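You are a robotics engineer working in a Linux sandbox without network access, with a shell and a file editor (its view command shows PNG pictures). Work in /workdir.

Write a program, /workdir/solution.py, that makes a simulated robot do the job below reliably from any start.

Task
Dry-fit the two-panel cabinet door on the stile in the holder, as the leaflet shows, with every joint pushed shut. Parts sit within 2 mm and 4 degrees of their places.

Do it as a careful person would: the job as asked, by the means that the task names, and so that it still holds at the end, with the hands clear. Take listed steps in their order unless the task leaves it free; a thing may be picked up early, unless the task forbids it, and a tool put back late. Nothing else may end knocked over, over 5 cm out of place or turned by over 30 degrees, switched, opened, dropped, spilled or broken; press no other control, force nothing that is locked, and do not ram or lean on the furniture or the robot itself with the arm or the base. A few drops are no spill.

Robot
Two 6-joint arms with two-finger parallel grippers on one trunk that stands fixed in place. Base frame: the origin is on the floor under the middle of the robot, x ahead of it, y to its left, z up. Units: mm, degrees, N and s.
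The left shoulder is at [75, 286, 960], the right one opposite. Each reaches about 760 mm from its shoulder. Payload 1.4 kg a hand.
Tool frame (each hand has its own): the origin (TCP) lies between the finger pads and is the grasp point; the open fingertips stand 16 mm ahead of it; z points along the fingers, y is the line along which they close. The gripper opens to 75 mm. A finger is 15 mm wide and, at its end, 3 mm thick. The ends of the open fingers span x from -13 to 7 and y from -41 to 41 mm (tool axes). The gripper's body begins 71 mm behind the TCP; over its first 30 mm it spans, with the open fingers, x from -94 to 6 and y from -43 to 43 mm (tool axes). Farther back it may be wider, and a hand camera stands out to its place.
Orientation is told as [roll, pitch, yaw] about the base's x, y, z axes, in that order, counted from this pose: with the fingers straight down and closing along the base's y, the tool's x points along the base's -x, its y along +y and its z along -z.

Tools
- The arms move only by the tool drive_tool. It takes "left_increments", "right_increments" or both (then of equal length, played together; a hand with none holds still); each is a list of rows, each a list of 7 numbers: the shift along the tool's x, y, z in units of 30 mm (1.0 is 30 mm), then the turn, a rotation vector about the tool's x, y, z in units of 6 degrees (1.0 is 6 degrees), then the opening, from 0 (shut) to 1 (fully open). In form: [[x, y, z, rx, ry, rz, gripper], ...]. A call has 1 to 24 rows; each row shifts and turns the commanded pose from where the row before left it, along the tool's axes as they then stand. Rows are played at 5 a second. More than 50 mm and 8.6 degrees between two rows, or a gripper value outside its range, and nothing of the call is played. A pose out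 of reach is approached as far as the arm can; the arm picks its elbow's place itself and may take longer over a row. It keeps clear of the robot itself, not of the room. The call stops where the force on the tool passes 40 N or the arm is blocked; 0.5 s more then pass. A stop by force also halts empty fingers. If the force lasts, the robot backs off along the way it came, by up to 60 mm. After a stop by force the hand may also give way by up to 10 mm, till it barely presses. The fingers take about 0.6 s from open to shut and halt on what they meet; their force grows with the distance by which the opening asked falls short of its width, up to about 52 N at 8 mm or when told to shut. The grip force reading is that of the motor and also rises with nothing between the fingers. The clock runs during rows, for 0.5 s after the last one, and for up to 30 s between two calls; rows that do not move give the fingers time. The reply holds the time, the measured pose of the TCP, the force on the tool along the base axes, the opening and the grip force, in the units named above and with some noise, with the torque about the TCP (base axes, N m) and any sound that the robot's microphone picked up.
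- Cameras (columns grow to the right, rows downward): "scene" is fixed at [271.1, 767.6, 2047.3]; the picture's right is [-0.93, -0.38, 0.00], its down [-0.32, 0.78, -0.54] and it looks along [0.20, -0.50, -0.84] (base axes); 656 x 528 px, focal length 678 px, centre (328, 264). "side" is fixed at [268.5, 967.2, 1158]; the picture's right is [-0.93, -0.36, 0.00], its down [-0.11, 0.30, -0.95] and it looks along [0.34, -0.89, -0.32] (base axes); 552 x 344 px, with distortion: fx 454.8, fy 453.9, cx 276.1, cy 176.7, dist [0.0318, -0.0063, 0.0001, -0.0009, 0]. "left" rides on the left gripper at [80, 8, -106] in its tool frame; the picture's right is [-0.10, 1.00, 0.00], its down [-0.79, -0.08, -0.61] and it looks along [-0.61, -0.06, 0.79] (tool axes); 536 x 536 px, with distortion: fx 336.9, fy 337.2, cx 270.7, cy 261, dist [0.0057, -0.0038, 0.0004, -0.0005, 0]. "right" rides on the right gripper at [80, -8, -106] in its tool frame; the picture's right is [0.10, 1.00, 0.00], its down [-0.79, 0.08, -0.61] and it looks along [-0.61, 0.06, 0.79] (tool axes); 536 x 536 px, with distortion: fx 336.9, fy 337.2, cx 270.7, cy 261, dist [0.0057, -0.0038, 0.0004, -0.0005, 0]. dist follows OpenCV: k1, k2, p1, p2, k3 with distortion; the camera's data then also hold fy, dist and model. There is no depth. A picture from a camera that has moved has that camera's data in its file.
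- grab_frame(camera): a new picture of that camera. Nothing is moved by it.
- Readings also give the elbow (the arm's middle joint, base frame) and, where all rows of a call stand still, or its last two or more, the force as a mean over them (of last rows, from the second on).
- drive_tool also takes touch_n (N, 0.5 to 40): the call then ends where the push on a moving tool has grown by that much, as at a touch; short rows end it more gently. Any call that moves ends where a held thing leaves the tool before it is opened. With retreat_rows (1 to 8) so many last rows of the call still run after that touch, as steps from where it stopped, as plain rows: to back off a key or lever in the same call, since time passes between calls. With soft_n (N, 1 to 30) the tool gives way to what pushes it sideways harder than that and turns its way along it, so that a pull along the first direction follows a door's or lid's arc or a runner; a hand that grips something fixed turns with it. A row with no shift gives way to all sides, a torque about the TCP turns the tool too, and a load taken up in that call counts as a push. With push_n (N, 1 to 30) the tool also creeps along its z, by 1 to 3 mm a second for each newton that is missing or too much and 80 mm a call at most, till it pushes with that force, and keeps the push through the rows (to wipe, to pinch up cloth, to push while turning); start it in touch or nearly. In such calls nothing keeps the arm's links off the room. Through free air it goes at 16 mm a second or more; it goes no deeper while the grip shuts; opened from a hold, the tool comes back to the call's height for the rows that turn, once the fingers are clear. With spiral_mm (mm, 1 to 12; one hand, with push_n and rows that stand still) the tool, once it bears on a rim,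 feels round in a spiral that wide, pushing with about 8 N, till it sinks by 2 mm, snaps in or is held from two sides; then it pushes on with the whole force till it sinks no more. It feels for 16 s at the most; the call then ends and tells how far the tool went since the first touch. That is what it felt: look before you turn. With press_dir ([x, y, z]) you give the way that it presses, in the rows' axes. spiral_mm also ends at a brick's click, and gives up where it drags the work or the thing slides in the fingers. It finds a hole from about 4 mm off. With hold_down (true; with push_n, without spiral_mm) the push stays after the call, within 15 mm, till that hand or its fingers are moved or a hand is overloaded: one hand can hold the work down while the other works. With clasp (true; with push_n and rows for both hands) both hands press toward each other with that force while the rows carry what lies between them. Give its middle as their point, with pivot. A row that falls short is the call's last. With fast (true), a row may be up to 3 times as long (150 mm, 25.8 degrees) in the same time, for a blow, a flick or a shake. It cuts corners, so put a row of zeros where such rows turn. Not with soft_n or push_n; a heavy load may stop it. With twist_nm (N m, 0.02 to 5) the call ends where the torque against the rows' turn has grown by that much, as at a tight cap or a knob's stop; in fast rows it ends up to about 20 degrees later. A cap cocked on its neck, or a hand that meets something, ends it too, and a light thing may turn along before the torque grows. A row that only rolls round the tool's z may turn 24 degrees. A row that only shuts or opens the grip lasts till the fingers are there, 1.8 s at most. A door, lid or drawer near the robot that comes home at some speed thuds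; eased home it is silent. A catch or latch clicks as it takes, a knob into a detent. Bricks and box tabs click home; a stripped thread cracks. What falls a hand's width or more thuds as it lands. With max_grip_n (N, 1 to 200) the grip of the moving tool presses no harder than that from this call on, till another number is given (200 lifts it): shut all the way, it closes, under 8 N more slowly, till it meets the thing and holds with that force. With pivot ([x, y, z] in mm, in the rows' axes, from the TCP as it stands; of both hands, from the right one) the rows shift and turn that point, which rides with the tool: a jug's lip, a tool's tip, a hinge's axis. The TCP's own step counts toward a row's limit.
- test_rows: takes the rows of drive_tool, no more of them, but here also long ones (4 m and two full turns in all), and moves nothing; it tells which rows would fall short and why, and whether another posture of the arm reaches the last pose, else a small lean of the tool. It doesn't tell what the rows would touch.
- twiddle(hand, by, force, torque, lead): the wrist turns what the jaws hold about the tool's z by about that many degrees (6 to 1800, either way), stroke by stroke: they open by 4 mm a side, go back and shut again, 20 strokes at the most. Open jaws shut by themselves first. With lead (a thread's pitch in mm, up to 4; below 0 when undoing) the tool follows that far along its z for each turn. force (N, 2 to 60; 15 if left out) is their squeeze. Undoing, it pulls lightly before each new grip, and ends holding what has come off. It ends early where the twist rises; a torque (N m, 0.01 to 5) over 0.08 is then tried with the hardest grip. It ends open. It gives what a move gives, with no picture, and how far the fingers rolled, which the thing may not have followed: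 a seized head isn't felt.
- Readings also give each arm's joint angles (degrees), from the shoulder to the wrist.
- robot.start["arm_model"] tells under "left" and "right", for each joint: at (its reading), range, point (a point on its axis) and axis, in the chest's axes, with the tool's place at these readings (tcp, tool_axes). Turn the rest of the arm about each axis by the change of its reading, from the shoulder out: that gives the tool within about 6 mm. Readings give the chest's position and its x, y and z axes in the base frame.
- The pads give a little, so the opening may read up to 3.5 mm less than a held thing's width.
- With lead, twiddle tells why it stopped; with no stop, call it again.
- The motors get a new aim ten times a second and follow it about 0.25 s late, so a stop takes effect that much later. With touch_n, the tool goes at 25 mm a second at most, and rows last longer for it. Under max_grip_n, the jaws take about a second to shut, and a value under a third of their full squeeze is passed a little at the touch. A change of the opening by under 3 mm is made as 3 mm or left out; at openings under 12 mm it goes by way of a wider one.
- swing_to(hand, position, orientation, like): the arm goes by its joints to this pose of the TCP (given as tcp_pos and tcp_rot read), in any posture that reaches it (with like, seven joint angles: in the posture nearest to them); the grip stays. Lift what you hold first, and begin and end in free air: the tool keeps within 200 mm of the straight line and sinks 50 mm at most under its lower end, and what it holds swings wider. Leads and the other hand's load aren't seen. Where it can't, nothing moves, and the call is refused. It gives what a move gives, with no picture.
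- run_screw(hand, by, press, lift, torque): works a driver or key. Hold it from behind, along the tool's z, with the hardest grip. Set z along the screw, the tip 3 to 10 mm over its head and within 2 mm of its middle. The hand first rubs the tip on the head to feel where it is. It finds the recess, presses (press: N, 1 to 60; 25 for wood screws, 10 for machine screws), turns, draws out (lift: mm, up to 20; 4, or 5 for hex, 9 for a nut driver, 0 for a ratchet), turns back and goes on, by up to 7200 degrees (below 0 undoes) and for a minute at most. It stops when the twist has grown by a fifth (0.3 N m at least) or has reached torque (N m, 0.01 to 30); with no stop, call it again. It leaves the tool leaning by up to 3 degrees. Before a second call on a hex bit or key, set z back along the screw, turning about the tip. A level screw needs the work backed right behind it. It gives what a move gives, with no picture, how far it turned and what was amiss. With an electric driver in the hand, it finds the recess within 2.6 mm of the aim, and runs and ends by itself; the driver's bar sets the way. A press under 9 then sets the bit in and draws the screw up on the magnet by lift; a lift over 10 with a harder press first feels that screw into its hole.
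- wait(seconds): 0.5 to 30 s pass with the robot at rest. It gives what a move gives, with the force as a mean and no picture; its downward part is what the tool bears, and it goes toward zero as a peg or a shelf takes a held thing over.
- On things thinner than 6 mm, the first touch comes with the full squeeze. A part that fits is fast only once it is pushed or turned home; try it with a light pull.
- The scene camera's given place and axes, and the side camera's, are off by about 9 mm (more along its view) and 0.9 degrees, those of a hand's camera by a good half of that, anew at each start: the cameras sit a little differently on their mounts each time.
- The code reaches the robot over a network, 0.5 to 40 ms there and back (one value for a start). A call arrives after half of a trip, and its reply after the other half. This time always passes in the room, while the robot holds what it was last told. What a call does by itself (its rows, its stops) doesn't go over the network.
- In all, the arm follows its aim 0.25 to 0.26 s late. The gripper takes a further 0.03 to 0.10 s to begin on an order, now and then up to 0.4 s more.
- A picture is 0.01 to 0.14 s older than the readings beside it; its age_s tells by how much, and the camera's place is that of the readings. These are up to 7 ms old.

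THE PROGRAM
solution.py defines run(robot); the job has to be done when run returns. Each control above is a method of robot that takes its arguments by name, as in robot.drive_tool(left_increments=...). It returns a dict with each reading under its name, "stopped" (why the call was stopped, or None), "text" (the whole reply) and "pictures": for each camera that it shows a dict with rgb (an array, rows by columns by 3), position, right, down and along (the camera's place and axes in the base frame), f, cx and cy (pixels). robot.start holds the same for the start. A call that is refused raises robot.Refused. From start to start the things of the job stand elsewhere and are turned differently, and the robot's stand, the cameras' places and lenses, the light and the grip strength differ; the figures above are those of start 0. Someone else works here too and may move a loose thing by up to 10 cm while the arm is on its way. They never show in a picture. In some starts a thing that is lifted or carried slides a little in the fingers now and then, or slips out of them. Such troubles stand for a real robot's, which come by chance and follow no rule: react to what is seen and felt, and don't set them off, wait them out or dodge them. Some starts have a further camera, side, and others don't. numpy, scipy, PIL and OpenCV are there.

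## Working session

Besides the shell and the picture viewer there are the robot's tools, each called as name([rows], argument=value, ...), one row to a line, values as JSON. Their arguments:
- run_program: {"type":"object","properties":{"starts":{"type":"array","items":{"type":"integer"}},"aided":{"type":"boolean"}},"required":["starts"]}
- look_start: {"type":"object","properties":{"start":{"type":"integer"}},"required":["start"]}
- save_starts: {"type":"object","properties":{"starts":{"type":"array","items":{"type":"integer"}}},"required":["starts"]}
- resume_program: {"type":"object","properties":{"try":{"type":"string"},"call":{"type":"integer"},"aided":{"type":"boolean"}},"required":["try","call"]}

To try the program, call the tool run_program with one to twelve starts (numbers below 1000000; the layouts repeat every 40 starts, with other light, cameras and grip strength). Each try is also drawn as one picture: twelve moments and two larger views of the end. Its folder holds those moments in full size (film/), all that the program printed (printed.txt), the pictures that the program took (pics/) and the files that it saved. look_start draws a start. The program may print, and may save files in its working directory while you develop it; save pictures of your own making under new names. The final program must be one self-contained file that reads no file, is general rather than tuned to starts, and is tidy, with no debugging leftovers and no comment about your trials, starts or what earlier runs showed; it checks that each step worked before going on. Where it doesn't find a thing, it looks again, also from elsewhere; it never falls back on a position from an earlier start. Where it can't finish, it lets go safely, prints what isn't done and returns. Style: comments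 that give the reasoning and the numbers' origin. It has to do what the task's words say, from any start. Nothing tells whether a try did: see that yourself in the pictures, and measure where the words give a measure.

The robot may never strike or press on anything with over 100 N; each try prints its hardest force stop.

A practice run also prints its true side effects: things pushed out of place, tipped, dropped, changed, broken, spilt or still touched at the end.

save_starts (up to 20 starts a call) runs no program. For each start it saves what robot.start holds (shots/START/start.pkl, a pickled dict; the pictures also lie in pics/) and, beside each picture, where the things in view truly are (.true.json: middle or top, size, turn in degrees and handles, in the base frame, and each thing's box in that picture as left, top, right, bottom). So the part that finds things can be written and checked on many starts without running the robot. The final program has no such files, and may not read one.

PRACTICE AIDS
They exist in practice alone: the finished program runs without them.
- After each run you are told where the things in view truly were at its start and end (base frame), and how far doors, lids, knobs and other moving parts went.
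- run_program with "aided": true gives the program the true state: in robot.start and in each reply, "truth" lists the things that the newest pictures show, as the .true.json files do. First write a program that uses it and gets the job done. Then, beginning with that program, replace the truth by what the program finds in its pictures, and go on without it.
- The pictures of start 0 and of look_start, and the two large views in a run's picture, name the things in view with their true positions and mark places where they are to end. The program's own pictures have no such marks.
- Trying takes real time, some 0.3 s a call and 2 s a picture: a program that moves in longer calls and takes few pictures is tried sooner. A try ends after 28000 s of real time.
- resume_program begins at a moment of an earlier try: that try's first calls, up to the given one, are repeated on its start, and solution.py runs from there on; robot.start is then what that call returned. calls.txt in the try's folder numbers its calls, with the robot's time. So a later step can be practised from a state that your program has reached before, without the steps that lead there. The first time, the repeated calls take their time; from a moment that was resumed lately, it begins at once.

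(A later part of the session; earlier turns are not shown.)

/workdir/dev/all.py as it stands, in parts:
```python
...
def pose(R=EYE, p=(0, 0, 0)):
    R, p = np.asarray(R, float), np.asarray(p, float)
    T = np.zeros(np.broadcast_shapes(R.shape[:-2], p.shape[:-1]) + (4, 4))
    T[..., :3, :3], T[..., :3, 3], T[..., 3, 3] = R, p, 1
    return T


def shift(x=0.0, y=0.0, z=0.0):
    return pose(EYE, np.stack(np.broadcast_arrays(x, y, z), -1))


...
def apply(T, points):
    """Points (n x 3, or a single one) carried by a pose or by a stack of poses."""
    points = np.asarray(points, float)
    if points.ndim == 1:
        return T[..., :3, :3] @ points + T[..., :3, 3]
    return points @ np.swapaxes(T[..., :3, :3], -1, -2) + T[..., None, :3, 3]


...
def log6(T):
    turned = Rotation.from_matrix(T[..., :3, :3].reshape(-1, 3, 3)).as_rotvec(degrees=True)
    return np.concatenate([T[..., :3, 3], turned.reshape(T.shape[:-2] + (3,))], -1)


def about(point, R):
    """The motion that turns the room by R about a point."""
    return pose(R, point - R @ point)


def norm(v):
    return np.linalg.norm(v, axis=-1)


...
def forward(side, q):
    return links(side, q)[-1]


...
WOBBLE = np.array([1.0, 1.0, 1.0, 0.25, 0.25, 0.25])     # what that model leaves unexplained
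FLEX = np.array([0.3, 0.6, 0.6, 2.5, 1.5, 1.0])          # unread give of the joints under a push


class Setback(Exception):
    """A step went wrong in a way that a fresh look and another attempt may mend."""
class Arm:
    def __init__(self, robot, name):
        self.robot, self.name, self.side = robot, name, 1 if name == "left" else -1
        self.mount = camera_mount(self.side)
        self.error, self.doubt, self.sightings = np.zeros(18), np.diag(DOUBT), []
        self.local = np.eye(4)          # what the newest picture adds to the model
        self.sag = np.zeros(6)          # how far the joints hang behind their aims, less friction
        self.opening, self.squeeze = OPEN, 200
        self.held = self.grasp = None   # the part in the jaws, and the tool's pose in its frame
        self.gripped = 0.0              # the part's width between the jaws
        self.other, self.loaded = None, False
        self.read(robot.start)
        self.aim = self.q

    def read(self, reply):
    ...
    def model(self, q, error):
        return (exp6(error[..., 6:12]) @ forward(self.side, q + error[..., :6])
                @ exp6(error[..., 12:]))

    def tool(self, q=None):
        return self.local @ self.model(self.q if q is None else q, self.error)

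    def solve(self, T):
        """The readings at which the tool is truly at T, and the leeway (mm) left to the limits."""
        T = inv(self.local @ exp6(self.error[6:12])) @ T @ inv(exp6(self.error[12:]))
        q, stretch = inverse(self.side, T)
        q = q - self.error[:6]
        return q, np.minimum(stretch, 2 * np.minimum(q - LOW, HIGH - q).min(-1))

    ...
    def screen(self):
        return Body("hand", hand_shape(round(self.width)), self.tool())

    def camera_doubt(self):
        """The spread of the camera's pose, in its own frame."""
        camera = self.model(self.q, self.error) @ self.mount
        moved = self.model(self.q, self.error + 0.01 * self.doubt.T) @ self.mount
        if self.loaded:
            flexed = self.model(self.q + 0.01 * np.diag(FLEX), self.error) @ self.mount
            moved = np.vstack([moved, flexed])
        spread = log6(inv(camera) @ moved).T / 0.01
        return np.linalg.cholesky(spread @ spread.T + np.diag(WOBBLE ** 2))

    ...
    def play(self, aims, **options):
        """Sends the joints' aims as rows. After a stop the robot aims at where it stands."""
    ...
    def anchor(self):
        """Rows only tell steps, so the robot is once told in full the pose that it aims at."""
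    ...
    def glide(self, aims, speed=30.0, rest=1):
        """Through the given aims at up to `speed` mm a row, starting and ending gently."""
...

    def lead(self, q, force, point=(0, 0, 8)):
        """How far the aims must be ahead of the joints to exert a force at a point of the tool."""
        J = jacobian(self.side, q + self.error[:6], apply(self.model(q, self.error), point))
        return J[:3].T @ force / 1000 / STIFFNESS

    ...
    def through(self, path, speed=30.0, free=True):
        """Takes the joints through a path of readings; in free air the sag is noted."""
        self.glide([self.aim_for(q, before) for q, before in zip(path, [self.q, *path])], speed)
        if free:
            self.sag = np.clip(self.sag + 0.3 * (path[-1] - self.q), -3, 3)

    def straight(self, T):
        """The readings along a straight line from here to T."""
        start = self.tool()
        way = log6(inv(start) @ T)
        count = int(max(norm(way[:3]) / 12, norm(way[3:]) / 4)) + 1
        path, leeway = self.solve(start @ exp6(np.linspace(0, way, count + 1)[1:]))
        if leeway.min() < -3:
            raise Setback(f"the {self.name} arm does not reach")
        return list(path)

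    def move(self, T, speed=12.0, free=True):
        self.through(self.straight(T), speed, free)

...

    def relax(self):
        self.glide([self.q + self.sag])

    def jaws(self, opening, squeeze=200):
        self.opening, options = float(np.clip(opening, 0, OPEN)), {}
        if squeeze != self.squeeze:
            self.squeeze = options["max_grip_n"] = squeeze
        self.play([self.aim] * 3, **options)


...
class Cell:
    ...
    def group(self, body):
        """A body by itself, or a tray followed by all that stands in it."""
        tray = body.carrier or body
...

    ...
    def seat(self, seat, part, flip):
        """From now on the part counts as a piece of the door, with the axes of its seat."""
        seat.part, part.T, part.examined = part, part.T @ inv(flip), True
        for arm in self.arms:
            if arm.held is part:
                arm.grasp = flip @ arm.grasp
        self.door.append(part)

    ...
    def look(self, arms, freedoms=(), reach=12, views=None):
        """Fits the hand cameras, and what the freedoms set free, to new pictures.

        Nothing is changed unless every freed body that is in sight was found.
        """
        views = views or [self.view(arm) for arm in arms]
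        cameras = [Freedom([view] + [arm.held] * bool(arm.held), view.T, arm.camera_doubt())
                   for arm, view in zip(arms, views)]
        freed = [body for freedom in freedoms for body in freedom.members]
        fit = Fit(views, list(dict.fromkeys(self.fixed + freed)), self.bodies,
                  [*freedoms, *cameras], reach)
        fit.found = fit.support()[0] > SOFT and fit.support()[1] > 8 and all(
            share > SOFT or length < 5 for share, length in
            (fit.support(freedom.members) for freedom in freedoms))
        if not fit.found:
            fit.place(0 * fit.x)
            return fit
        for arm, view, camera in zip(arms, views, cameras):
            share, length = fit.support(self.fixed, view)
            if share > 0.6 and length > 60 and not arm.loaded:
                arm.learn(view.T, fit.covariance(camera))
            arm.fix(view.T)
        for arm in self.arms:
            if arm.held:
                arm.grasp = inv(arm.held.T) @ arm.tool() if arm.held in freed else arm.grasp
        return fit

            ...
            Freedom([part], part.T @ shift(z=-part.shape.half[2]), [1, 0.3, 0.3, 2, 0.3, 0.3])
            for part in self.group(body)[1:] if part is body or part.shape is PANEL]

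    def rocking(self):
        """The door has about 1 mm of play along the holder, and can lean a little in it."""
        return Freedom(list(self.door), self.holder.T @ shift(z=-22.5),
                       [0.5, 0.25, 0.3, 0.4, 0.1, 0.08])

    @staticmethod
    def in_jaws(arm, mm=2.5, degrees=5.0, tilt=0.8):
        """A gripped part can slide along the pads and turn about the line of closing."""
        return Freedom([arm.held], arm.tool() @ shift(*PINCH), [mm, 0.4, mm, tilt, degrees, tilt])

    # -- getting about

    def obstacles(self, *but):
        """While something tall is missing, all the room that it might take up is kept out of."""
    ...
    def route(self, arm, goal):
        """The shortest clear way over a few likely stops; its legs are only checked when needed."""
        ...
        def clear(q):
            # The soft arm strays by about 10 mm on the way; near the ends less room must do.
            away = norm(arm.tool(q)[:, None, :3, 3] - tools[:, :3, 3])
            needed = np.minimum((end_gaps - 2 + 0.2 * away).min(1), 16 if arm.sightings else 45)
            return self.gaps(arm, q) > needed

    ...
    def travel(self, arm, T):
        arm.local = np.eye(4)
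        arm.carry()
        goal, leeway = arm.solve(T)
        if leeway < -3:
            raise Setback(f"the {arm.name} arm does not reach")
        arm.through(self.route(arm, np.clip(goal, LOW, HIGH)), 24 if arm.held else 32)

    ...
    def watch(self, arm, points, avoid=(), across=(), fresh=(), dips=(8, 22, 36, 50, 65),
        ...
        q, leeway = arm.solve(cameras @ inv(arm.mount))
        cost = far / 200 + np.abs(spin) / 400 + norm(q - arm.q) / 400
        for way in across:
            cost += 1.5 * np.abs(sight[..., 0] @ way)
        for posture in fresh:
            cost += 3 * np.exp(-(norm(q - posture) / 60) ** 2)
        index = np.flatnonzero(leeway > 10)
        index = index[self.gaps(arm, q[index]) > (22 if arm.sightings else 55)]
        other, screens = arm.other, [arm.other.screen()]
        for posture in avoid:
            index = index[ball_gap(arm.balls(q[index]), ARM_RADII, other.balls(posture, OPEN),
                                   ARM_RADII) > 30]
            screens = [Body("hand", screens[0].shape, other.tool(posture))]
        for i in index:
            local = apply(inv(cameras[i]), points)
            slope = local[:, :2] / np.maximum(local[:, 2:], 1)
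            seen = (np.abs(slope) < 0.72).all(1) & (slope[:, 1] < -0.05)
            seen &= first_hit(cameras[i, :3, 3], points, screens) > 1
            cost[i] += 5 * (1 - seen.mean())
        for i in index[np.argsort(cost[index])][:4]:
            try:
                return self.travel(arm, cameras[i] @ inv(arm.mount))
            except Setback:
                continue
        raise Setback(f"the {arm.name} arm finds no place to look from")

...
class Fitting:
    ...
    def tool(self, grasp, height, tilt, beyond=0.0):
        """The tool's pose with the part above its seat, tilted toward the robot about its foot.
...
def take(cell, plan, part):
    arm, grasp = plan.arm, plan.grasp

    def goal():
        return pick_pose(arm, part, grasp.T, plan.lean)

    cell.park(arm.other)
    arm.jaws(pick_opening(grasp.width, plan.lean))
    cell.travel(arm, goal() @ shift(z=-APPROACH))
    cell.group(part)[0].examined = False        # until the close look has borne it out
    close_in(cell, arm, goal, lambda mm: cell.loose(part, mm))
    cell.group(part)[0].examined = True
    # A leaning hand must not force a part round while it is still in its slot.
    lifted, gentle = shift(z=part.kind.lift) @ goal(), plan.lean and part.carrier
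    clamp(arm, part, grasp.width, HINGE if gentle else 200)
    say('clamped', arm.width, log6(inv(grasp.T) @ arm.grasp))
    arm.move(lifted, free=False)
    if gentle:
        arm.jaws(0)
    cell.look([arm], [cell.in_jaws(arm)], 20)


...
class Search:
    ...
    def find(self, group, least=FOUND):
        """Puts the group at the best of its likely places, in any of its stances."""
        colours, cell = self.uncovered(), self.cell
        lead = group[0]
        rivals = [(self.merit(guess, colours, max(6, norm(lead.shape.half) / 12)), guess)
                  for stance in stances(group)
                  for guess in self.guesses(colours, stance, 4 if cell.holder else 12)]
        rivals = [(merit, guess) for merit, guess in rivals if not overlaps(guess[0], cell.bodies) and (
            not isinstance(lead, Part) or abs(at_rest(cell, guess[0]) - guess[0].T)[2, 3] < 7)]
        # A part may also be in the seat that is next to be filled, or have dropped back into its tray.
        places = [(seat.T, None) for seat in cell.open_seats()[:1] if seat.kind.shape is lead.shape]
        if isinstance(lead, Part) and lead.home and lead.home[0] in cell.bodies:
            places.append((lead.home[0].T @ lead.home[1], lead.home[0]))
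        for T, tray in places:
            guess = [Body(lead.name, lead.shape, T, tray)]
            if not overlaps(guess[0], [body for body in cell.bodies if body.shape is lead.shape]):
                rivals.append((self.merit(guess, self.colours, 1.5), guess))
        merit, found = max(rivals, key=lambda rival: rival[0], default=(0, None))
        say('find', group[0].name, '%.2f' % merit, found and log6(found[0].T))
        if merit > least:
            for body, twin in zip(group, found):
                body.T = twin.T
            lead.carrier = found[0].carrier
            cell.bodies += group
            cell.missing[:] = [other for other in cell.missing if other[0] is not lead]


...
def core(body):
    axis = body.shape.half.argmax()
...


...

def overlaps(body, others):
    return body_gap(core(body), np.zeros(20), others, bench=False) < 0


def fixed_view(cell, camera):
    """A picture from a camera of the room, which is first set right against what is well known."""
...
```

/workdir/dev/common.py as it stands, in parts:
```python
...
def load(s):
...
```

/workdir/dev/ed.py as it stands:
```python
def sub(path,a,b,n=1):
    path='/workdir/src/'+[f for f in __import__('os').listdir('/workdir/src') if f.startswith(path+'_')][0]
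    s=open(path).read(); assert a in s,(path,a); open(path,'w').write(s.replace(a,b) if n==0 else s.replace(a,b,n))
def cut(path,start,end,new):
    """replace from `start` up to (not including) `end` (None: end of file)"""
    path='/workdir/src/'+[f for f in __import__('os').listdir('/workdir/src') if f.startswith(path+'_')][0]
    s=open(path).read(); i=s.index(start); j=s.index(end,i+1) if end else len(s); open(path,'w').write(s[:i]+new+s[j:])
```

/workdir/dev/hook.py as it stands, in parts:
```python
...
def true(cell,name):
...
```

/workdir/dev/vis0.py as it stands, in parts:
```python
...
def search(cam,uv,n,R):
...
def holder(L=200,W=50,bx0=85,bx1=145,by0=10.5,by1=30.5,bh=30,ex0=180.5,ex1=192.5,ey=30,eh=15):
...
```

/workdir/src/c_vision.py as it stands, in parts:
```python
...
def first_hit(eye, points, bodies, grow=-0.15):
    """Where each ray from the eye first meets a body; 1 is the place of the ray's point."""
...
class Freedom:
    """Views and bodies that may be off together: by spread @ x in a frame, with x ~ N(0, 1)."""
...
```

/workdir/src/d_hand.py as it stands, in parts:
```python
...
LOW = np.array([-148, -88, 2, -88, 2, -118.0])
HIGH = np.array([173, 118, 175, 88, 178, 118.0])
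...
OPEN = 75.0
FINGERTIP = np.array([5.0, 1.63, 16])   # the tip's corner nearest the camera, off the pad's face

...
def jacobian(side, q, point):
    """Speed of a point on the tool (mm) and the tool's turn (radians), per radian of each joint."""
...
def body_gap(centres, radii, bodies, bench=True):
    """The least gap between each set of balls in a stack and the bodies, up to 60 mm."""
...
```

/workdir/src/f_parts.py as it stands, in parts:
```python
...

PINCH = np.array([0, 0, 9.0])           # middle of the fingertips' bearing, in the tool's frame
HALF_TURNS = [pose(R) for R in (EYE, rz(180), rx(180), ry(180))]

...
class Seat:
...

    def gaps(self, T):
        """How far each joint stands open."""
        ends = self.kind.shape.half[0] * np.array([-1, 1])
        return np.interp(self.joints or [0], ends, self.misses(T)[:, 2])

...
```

```bash
cd /workdir; W=150 ./trc 36 | grep -v 'look L.*True\|show L\|PRINT setback\|] ev \|] find \|] examine \|clamped' | cut -c1-130 | head -75
```

```text
[6] ===== lower stile
[43] look L011 ['right'] False sup 1.00/3 cam 0.0/0.0 0.0s
[56] look L021 ['left'] False sup 0.00/0 cam 0.0/0.0 0.0s
[58] look L023 ['left'] False sup 0.00/0 cam 0.0/0.0 0.0s
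[60] look L025 ['left'] False sup 0.00/0 cam 0.0/0.0 0.0s
[65] seated lower stile [0.1 -1.5 1.1 0.1 -0.9 0.5]
[65] true [([597.0, -110.0, 774.0], -90.0, 0)]
[65] ===== lower left tenon
[68] plan 0.4 right [0. -7.5 16.3 -96.2 96.2 46.9] 0.0 (0, 0)
[77] plan 0.5 right [0. -6.4 15. -95.8 95.4 47.1] 0.0 (0, 0)
[83] line 6 [-0.2 1. 7.8 -0.1 1. 7.8]
[87] line 4 [-2.5 2. 2.8 -2.4 2. 2.8]
[93] line 4 [0.4 -0.2 -1. 0.5 -0.2 -1.]
[94] down [-0.7 0.2 17.2 -0.7 0.2 17.2] [4.5 3. 0.1]
[98] plug [0.5 1.1 13.7 0.5 1.1 13.6] [-1.2 -0.4 0.4]
[100] push 18 [0.9 1.2 9.5 0.9 1.2 9.6] [2.3 0.5 0.6]
[102] seen [0.5 0. 9.2 0.5 0.1 9.3]
[104] push 26 [1.4 0.9 5.3 1.4 1. 5.6] [-0.2 0. 0.8]
[106] seen [0.6 -0.3 5.9 0.6 -0.1 6.1]
[107] drive_tool ['stopped in row 13 (right hand): the arm was blocked; the commanded pose is now the measured one']
[108] push 33 [-2.6 -0.1 4.2 -2.6 0.2 4.4] [-2.8 -2.2 3.3]
[110] seen [0.2 1.3 5.4 0.2 1.5 5.7]
[115] look L042 ['left', 'right'] False sup 0.71/435 | tenon 0.45/33 [0. 0. 0. 0. 0. 0.] | stile 0.70/153 [0. 0. 0. 0. 0. 0.] cam 
[117] seated lower left tenon [0.8 0.8 5.4 0.8 1.5 5.8]
[133] press 0 18 sunk 0.5 [1.2 0.5 5.1 1.1 1.7 5.6] [-1.6 2. 2.]
[137] press 0 26 sunk 0.0 [1.3 0.3 4.3 1.2 1.6 4.9] [-3.5 2.8 2.]
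[138] drive_tool ['stopped in row 17 (left hand): the arm was blocked (hand on something outside); the commanded pose is now the m
[141] press 0 33 sunk 2.8 [1.3 0.1 3.8 1.2 1.6 4.7] [-0. 1.3 1.9]
[144] seated lower left tenon [1.3 0.1 3.9 1.3 1.6 4.9]
[166] press 0 18 sunk 1.4 [1. -0.1 4.2 1. 1.5 4.3] [0.7 -2. 0.5]
[170] press 0 26 sunk 3.0 [0.9 -0.1 0.5 0.8 1.5 -0.1] [-1. -1.2 1.7]
[173] seated lower left tenon [0.5 -0.1 0.6 0.5 1.5 -0.3]
[173] true [([596.0, 47.0, 797.0], -90.0, 5)]
[173] ===== lower middle tenon
[178] still leaflet 0.57 4.0
[178] plan 0.4 right [0. -7.5 16.3 -96.2 96.2 46.9] 0.0 (0, 0)
[193] plan 0.5 right [-0.1 -8.7 15.8 -97.6 97.8 45.6] 0.0 (0, 0)
[198] line 6 [-25.4 -2.6 -38.8 -25.4 -2.6 -38.5]
[205] line 4 [-13.3 -2. -13. -13.2 -2. -12.6]
[210] drive_tool ['stopped in row 3 (right hand): the arm was blocked; the commanded pose is now the measured one']
[210] SETBACK the right arm was stopped: stopped in row 3 (right hand): the arm was blocked; the commanded pose is now the measure
[214] ===== lower middle tenon
[214] plan 0.5 right [-0.1 -8.1 15.3 -95.7 95.8 47.6] 0.0 (0, 0)
[218] line 6 [5.7 3.9 15.6 5. 4. 14.8]
[222] line 4 [0.8 0.5 1.2 0.6 0.5 1.]
[223] down [-2.1 4.6 19.9 -2.1 4.4 19.6] [-0.6 0.2 0.8]
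[227] plug [-2.7 6.6 20.3 -2.7 6. 19.6] [2.2 0.4 0.]
[230] line 6 [10.9 3.9 7.7 10. 4. 6.6]
[237] line 4 [-0. 1.1 3. 0. 1.1 3.]
[242] line 4 [-0.3 1.5 -0.6 -0.2 1.5 -0.8]
[246] line 4 [1.8 0.4 0.4 1.7 0.4 0.3]
[252] down [-0.9 2.5 17.6 -0.9 2.3 17.5] [-0.2 0. 1.6]
[256] plug [0.8 2.9 14.8 0.8 2.7 14.6] [0.6 0.6 0.3]
[258] push 18 [0.6 2.9 8.8 0.6 2.7 8.9] [-0.8 -0.1 2.1]
[260] seen [0.7 2.6 9.1 0.7 2.4 9.2]
[262] push 26 [0.9 2.6 1.5 0.9 2.4 1.9] [-0.5 0.6 1.]
[264] seen [0.6 1.6 1.7 0.6 1.5 2.]
[265] drive_tool ['stopped in row 15 (right hand): the arm was blocked (hand on something outside); the commanded pose is now the 
[266] push 33 [-2.6 1.2 -2.1 -2.6 1.1 -1.5] [-1.7 -0.4 6.2]
[268] seen [-1. 3.3 -0.3 -1. 3.1 0.2]
[273] seated lower middle tenon [-0.8 2.9 -0.4 -0.8 2.7 -0.2]
[273] true [([597.0, -110.0, 797.0], -90.0, 3)]
[273] ===== lower right tenon
[278] still leaflet 0.56 5.0
[278] still block 0.18 3.0
[280] plan 0.4 right [0. -7.5 16.3 -96.2 96.2 46.9] 0.0 (0, 0)
[296] look L078 ['right'] False sup 0.73/274 | tenon 0.48/27 [0. 0. 0. 0. 0. 0.] cam 0.0/0.0 0.6s
[296] plan 0.5 right [0. -6.8 16. -96.2 96.2 46.9] 0.0 (0, 0)
[301] look L079 ['right', 'left'] False sup 0.73/467 | tenon 0.37/56 [0. 0. 0. 0. 0. 0.] | stile 0.81/255 [0. 0. 0. 0. 0. 0.] cam 
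[303] line 6 [-2.9 1.4 3.2 -2.7 1.4 2.7]
[310] look L081 ['right', 'left'] False sup 0.73/413 | tenon 0.42/67 [0. 0. 0. 0. 0. 0.] | stile 0.83/201 [0. 0. 0. 0. 0. 0.] cam 
[312] line 4 [-4.9 1.5 -3.8 -4.6 1.5 -3.8]
[319] line 4 [-3.1 1.1 -3.5 -3. 1.1 -3.6]
[326] line 4 [-2.2 0.8 -4. -2.2 0.8 -4.2]
[332] down [0.3 -2.7 14. 0.3 -2.6 13.9] [0.2 0.7 2.4]
```

```bash
cd /workdir; cp solution.py dev/stub.py; cat > dev/ex2.py <<'E'
from sim import *
import re
def go(robot):
    cell=Cell(robot); arm=cell.right
    for a in cell.arms: a.anchor()
    def tryit(label,aims,**k):
        t0=arm.robot.wait(seconds=.5)['clock']; q0=arm.q.copy()
        poses=forward(arm.side,np.vstack([arm.aim,aims])); st=log6(inv(poses[:-1])@poses[1:])/(30,30,30,6,6,6)
        try: r=robot.drive_tool(right_increments=np.column_stack([st,np.zeros(len(st))]).tolist(),**k)
        except robot.Refused as e: print(label,'refused',str(e)[:80]); return
        arm.read(r); arm.aim=arm.q if r['stopped'] else aims[-1]
        m=re.search(r'row (\d+)',r['stopped'] or ''); i=int(m.group(1))-1 if m else len(aims)-1
        d=log6(inv(forward(arm.side,q0))@forward(arm.side,aims[i]))
        print(label,'t%.1f'%(r['clock']-t0),(r['stopped'] or '')[10:75],'lead %.0fmm %.0fdeg'%(norm(d[:3]),norm(d[3:])),aims[i]-q0,'F',arm.force)
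        arm.anchor()
    arm.jaws(0)
    for pitch,x in ((0,400),(35,470),(65,520)):
        T=pose(ry(-pitch)@DOWN,(x,-250,800)); 
        for mode in ('slow','hold30','hold36','end25'):
            arm.through([arm.solve(shift(z=40)@T)[0]]); arm.move(T); arm.move(shift(z=-55)@T,speed=5,free=False); arm.relax()
            lead=arm.lead(arm.q,-Z,(0,0,16))
            f={'slow':np.linspace(2,48,24),'hold30':np.interp(range(24),(-1,6,16,23),(0,30,30,2)),'hold36':np.interp(range(24),(-1,8,13,23),(0,36,36,2)),'end25':np.interp(range(12),(-1,6,11),(0,25,25))}[mode]
            tryit(f'p{pitch} {mode}',arm.q+arm.sag+np.outer(f,lead))
E
cat > solution.py <<'E'
import os; os.environ['OMP_NUM_THREADS']='1'
import sys; sys.path.insert(0,'/workdir/dev')
from ex2 import go
def run(robot): go(robot)
E
python3 - <<'E'
import json,glob
for n in (36,17,20,35):
    f=glob.glob(f'/workdir/shots/{n}/**/*scene*.true.json',recursive=True)[0]
    t=json.load(open(f)); t=t if isinstance(t,list) else t.get('things',t)
    print(n,[(x['name'][-5:],x['centre'][:2]) for x in t if 'tenon' not in x['name'] or 'block' in x['name']])
E
```

```text
36 [('stile', [488.0, -104.0]), (' rail', [424.0, 133.0]), (' rail', [510.0, 212.0]), (' rail', [479.0, 326.0]), ('panel', [697.0, -314.0]), ('panel', [751.0, -301.0]), ('stile', [597.0, -110.0]), ('block', [429.0, -382.0])]
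17 [('stile', [499.0, 83.0]), (' rail', [516.0, 341.0]), (' rail', [510.0, 415.0]), (' rail', [573.0, 519.0]), ('panel', [715.0, -245.0]), ('panel', [770.0, -238.0]), ('stile', [647.0, 90.0]), ('block', [509.0, -210.0])]
20 [('stile', [412.0, -78.0]), (' rail', [401.0, 155.0]), (' rail', [450.0, 266.0]), (' rail', [434.0, 405.0]), ('panel', [664.0, -301.0]), ('panel', [710.0, -333.0]), ('stile', [547.0, -60.0]), ('block', [413.0, -361.0]), ('stand', [689.0, -319.0])]
35 [('stile', [490.0, -25.0]), (' rail', [515.0, 221.0]), (' rail', [517.0, 330.0]), (' rail', [531.0, 430.0]), ('panel', [672.0, -321.0]), ('panel', [727.0, -309.0]), ('stile', [647.0, -10.0]), ('block', [535.0, -364.0])]
```

```bash
cd /workdir; sed -i 's/(x,-250,800)/(x,-430,790)/' dev/ex2.py; sed -i 's/z=-55/z=-50/' dev/ex2.py; echo ok
```

```text
ok
```

run_program(starts=[17])

```text
start 17: the program crashed; ended at 126 s after 62 calls; force stops 2, the hardest at 41 N; side effects: none; picture: runs/023_start17/film.png
truly, at the start (base frame, mm): door stile middle [499.0, 83.0, 750.0], turned -98.0 degrees; narrow rail middle [516.0, 341.0, 750.0], turned -89.0 degrees; wide rail middle [510.0, 415.0, 750.0], turned -93.0 degrees; narrow rail middle [573.0, 519.0, 750.0], turned -79.0 degrees; beech tenon middle [456.0, -181.0, 765.0], turned -85.0 degrees; beech tenon middle [462.0, -247.0, 765.0], turned -85.0 degrees; beech tenon middle [506.0, -177.0, 765.0], turned -85.0 degrees; beech tenon middle [512.0, -242.0, 765.0], turned -85.0 degrees; beech tenon middle [556.0, -172.0, 765.0], turned -85.0 degrees; beech tenon middle [561.0, -238.0, 765.0], turned -85.0 degrees; door panel middle [715.0, -245.0, 818.0], turned -83.0 degrees; door panel middle [770.0, -238.0,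 818.0], turned -83.0 degrees; door stile middle [647.0, 90.0, 774.0], turned -90.0 degrees; tenon block middle [509.0, -210.0, 749.0], turned -85.0 degrees
truly, at the end (base frame, mm): door stile middle [499.0, 83.0, 750.0], turned -98.0 degrees; narrow rail middle [516.0, 341.0, 750.0], turned -89.0 degrees; wide rail middle [510.0, 415.0, 750.0], turned -93.0 degrees; narrow rail middle [573.0, 519.0, 750.0], turned -79.0 degrees; beech tenon middle [456.0, -181.0, 765.0], turned -85.0 degrees; beech tenon middle [462.0, -247.0, 765.0], turned -85.0 degrees; beech tenon middle [506.0, -177.0, 765.0], turned -85.0 degrees; beech tenon middle [512.0, -242.0, 765.0], turned -85.0 degrees; beech tenon middle [556.0, -172.0, 765.0], turned -85.0 degrees; beech tenon middle [561.0, -238.0, 765.0], turned -85.0 degrees; door panel middle [715.0, -245.0, 818.0], turned -83.0 degrees; door panel middle [770.0, -238.0, 818.0], turned -83.0 degrees; door stile middle [647.0, 90.0, 774.0], turned -90.0 degrees; tenon block middle [509.0, -210.0, 749.0], turned -85.0 degrees; panel stand middle [746.0, -242.0, 753.0], turned -83.0 degrees; plywood end middle [550.0, -845.0, 800.0], turned 0.0 degrees
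p0 slow t5.0  row 23 (right hand): the force on the tool passed its limit at 4 lead 96mm 7deg [  0.   11.3   5.2 -11.   -3.8  -0. ] F [-1.   0.3  1. ]
p0 hold30 t5.3  lead 4mm 0deg [ 0.1  0.6  0.1 -0.4 -0.2  0. ] F [ 3.2  0.3 -0.9]
p0 hold36 t5.3  lead 4mm 0deg [ 0.1  0.6  0.1 -0.5 -0.2  0.1] F [-0.3  0.9  2.2]
p0 end25 t2.9  lead 52mm 3deg [ 0.   6.2  2.6 -6.  -2.   0.1] F [ 0.2  0.  23. ]
p35 slow t4.8  row 22 (right hand): the arm was blocked (hand on something outs lead 249mm 48deg [ 0.  13.2  8.4 25.9  5.1  0.1] F [-2.2  1.7  3.1]
p35 hold30 t5.3  lead 12mm 2deg [-0.   0.6  0.4  1.   0.2 -0. ] F [-3.7  2.4  2.2]
p35 hold36 t5.3  lead 13mm 2deg [ 0.   0.6  0.5  1.   0.2 -0. ] F [ 0.1 -0.4  1.2]
p35 end25 t2.9  lead 149mm 27deg [ 0.1  7.4  5.  14.7  3.1  0. ] F [ 2.1 -0.2 21.8]
Traceback (most recent call last):
  File "solution.py", line 4, in run
    def run(robot): go(robot)
                    ~~^^^^^^^
  File "/workdir/dev/ex2.py", line 20, in go
    arm.through([arm.solve(shift(z=40)@T)[0]]); arm.move(T); arm.move(shift(z=-50)@T,speed=5,free=False); arm.relax()
                                                             ~~~~~~~~^^^^^^^^^^^^^^^^^^^^^^^^^^^^^^^^^^^
  File "/workdir/dev/all.py", line 849, in move
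    self.through(self.straight(T), speed, free)
    ~~~~~~~~~~~~^^^^^^^^^^^^^^^^^^^^^^^^^^^^^^^
  File "/workdir/dev/all.py", line 834, in through
    self.glide([self.aim_for(q, before) for q, before in zip(path, [self.q, *path])], speed)
    ~~~~~~~~~~^^^^^^^^^^^^^^^^^^^^^^^^^^^^^^^^^^^^^^^^^^^^^^^^^^^^^^^^^^^^^^^^^^^^^^^^^^^^^^
  File "/workdir/dev/all.py", line 821, in glide
    self.play(np.vstack([rows] + [rows[-1]] * rest))
    ~~~~~~~~~^^^^^^^^^^^^^^^^^^^^^^^^^^^^^^^^^^^^^^^
  File "/workdir/dev/all.py", line 793, in play
    raise Setback(f"the {self.name} arm was stopped: {reply['stopped']}")
core.Setback: the right arm was stopped: stopped in row 10 (right hand): the force on the tool passed its limit at 40 N (the readings are from after the stop); the commanded pose is now the measured one
```

```bash
cd /workdir; cp dev/stub.py solution.py; PYTHONPATH=dev python3 - <<'E'
from ed import *
# ---- arm
sub('d',"FINGERTIP = np.array","PINCH = np.array([0, 0, 9.0])           # middle of the fingertips' bearing, in the tool's frame\nFINGERTIP = np.array")
sub('f',"PINCH = np.array([0, 0, 9.0])           # middle of the fingertips' bearing, in the tool's frame\n","")
sub('e',"""FLEX = np.array([0.3, 0.6, 0.6, 2.5, 1.5, 1.0])          # unread give of the joints under a push
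""","""LONGEST_LEAD = 215.0                    # with its aim 240 mm ahead, the arm counts as blocked
""")
sub('e',"""        if self.loaded:
            flexed = self.model(self.q + 0.01 * np.diag(FLEX), self.error) @ self.mount
            moved = np.vstack([moved, flexed])
""","")
sub('e',"self.other, self.loaded = None, False","self.other = None")
sub('g'," and not arm.loaded","")
cut('e',"    def lead(self","    def straight",'''    def lead(self, q, force, point=PINCH):
        """How far the aims must be ahead of the joints to exert a force at a point of the tool."""
        J = jacobian(self.side, q + self.error[:6], apply(self.model(q, self.error), point))
        return force @ J[:3] / 1000 / STIFFNESS

    def give(self, q):
        """How many mm the aim has to go down for each newton of a push, in a stack of postures."""
        ahead = self.tool(q[..., None, :] + np.eye(6))[..., 2, 3] - self.tool(q)[..., None, 2, 3]
        return (ahead ** 2 / DEG / 1000 / STIFFNESS).sum(-1)

    def through(self, path, speed=30.0, learn=0.0, force=0 * Z, point=PINCH):
        """Takes the joints through a path of readings, bearing with a force on what they meet.

        In free air the sag is corrected by what the joints fall short, up to `learn` degrees.
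        """
        weight = Z * self.held.kind.weight if self.held else 0 * Z
        self.glide([q + self.sag + FRICTION * np.tanh((q - before) / 0.15) + self.lead(q, weight)
                    + self.lead(q, force, point) for q, before in zip(path, [self.q, *path])], speed)
        self.sag = np.clip(self.sag + np.clip(0.4 * (path[-1] - self.q), -learn, learn), -3, 3)

''')
cut('e',"    def move(self","    def relax",'''    def move(self, T, speed=12.0, **options):
        self.through(self.straight(T), speed, **options)

    def settle(self, T, within=1.2, tries=4, points=(PINCH,)):
        """Moves to T and nudges until some points of the tool are there: the joints stick and slip."""
        self.move(T, learn=0.15)
        goal, _ = self.solve(T)
        for attempt in range(tries):
            miss = norm((apply(self.tool(), points) - apply(T, points)) * (1, 1, 0.5)).max()
            if miss < within:
                break
            if miss > 6: say('FAR', attempt, self.name, log6(inv(T) @ self.tool()), goal - self.q, self.sag, self.force)
            if miss > 8 and attempt > 1:
                raise Setback(f"something holds the {self.name} arm back")
            self.glide([self.aim + 0.8 * (goal - self.q)])

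    def shove(self, travel, force, point=PINCH):
        """Pushes straight down through a point of the tool, on something that may give by `travel`.

        The push swings round the vertical, as the joints' friction would else cant the part.
        """
        q, _ = self.solve(shift(z=-np.linspace(0, min(travel, 14), 24)) @ self.tool())
        give = self.give(q[-1])
        force = min(force, LONGEST_LEAD / give)
        ramp = int(force * give / 40) + 1
        down = np.interp(range(24), (-1, ramp, 22 - ramp, 22), (0, force, force, 2))
        swing = np.interp(range(24), (ramp - 1, 20 - ramp, 22 - ramp), (0, 2 + force / 12, 0))
        forces = swing[:, None] * rz(65 * np.arange(24))[..., 0] - np.outer(down, Z)
        with contextlib.suppress(Setback):
            self.play(q + self.sag + self.lead(q[-1], forces, point))
        self.glide([self.q + self.sag + self.lead(q[-1], -Z, point)])

''')
sub('g',"arm.through(self.route(arm, np.clip(goal, LOW, HIGH)), 24 if arm.held else 32)","arm.through(self.route(arm, np.clip(goal, LOW, HIGH)), 24 if arm.held else 32, learn=0.8)")
for k in 'ijl': sub(k,", free=False","",0)
sub('g',"needed = np.minimum((end_gaps - 2 + 0.2 * away).min(1), 16 if arm.sightings else 45)","needed = np.minimum((end_gaps - 2 + 0.25 * away).min(1), 20 if arm.sightings else 45)")
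# ---- cell
sub('g','''        seat.part, part.T, part.examined = part, part.T @ inv(flip), True
''','''        seat.part, part.T, part.examined = part, seat.snap(part.T @ inv(flip)), True
''')
sub('g','''        for arm in self.arms:
            if arm.held is part:
                arm.grasp = flip @ arm.grasp
        self.door.append(part)''','''        self.door.append(part)''')
cut('g',"    def rocking","    @staticmethod",'''    def rocking(self):
        """The door has about 1 mm of play along the holder, and can lean a little in it."""
        slide = np.clip((inv(self.holder.T) @ self.door[0].T)[0, 3], -1.2, 1.2)
        back = self.holder.T @ shift(slide) @ inv(self.door[0].T)
        for part in self.door:
            part.T = back @ part.T
        return Freedom(list(self.door), self.holder.T @ shift(z=-22.5),
                       [0.6, 0.25, 0.3, 0.4, 0.1, 0.08])

''')
sub('g',"""        other, screens = arm.other, [arm.other.screen()]
""","""        other, screens = arm.other, [arm.other.screen()]
        walls = [body for body in self.fixed if not overlaps(points, [body])]
""")
sub('g',"seen &= first_hit(cameras[i, :3, 3], points, screens) > 1","seen &= first_hit(cameras[i, :3, 3], points, screens + walls) > 1")
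sub('g',"for i in index[np.argsort(cost[index])][:4]:","for i in index[np.argsort(cost[index])][:15:3]:")
sub('k',"""def overlaps(body, others):
    return body_gap(core(body), np.zeros(20), others, bench=False) < 0


""","")
sub('k',"overlaps(guess[0], ","overlaps(core(guess[0]), ",0)
open('src/d_hand.py','a').write('''

def overlaps(points, bodies):
    return body_gap(points, np.zeros(len(points)), bodies, bench=False) < 0
''')
# ---- seat
sub('f','''    def gaps(self, T):''','''    def snap(self, T):
        """The pose nearest to T that the seat allows: only height and a little tilt are free."""
        off = log6(inv(self.T) @ T)
        half = self.kind.shape.half
        if self.gaps(T).max() < 0.5:
            return self.T
        # The play is about half a millimetre at the mouth; a long part tilts by its joints' gaps.
        loose = 0.6 / max(self.entry - abs(off[2]), 8) / DEG
        tilt = np.clip(off[3:5], -loose, loose)
        tilt[1] = off[4] if half[0] > half[2] else tilt[1]
        foot = Z * (8 - half[2]) * np.sign(self.T[2, 2])
        return self.T @ shift(z=off[2]) @ about(foot, rx(tilt[0]) @ ry(tilt[1]))

    def gaps(self, T):''')
E
grep -n "leans=" src/f_parts.py; cat dev/t9.py
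```

```text
24:    def __init__(self, shape, weight, flips, grasps, lift=32, leans=(0,)):
92:    def __init__(self, name, kind, host, offset, entry, holds, joints=(), leans=(0,), wedge=0):
143:                 leans=(0, 8, 15, 22, 30), wedge=8)
148:                   [(0, 0), (20, 0.2), (45, 0.5), (80, 1)], leans=(0, 8, 15, 22, 30, 38), wedge=16)
from sim import *
for n in map(int,sys.argv[1:]):
    cell=Cell(Fake(n)); h=HOLD[n][1]; h=np.round((h[:2]-[-3,-10])/50)*50+[-3,-10]; W=world(cell,truth(n),h); out=[]; t0=time.time()
    for a in cell.arms: a.q=a.solve(pose(DOWN,(225,500*a.side,1040)))[0]
    pool=W['stile']+W['rail']+W['tenon']+W['panel']
    for s in seats(cell.holder):
        c=[p for p in pool if p.kind is s.kind]
        if not c: out.append(s.name+':none'); continue
        p=max(c,key=lambda p:p.T[0,3]+1000*abs(p.T[2,2])) if s.name=='stile' else min(c,key=lambda p:p.T[0,3])
        if s.name=='stile' and norm(p.T[:3,3]-s.T[:3,3])<4: out.append('in')
        else:
            P=Plan(cell,p,s); e=min((seat_options(cell,a,p,s,p.kind.grasps) for a in cell.arms),key=lambda o:o[0].min()); w=e[1][e[0].argmin()]
            out.append('%s:%.1f'%(s.name[0],P.cost)+('' if s.kind not in (STILE_KIND,PANEL_KIND) else '(%s,%s,%s)'%(int(P.lean) if np.isfinite(P.cost) else '-',w and w.lean,w and w.hold)))
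        pool.remove(p); p.T=s.T
    print(n,h.astype(int),' '.join(out),'%.0fs'%(time.time()-t0),flush=True)
```

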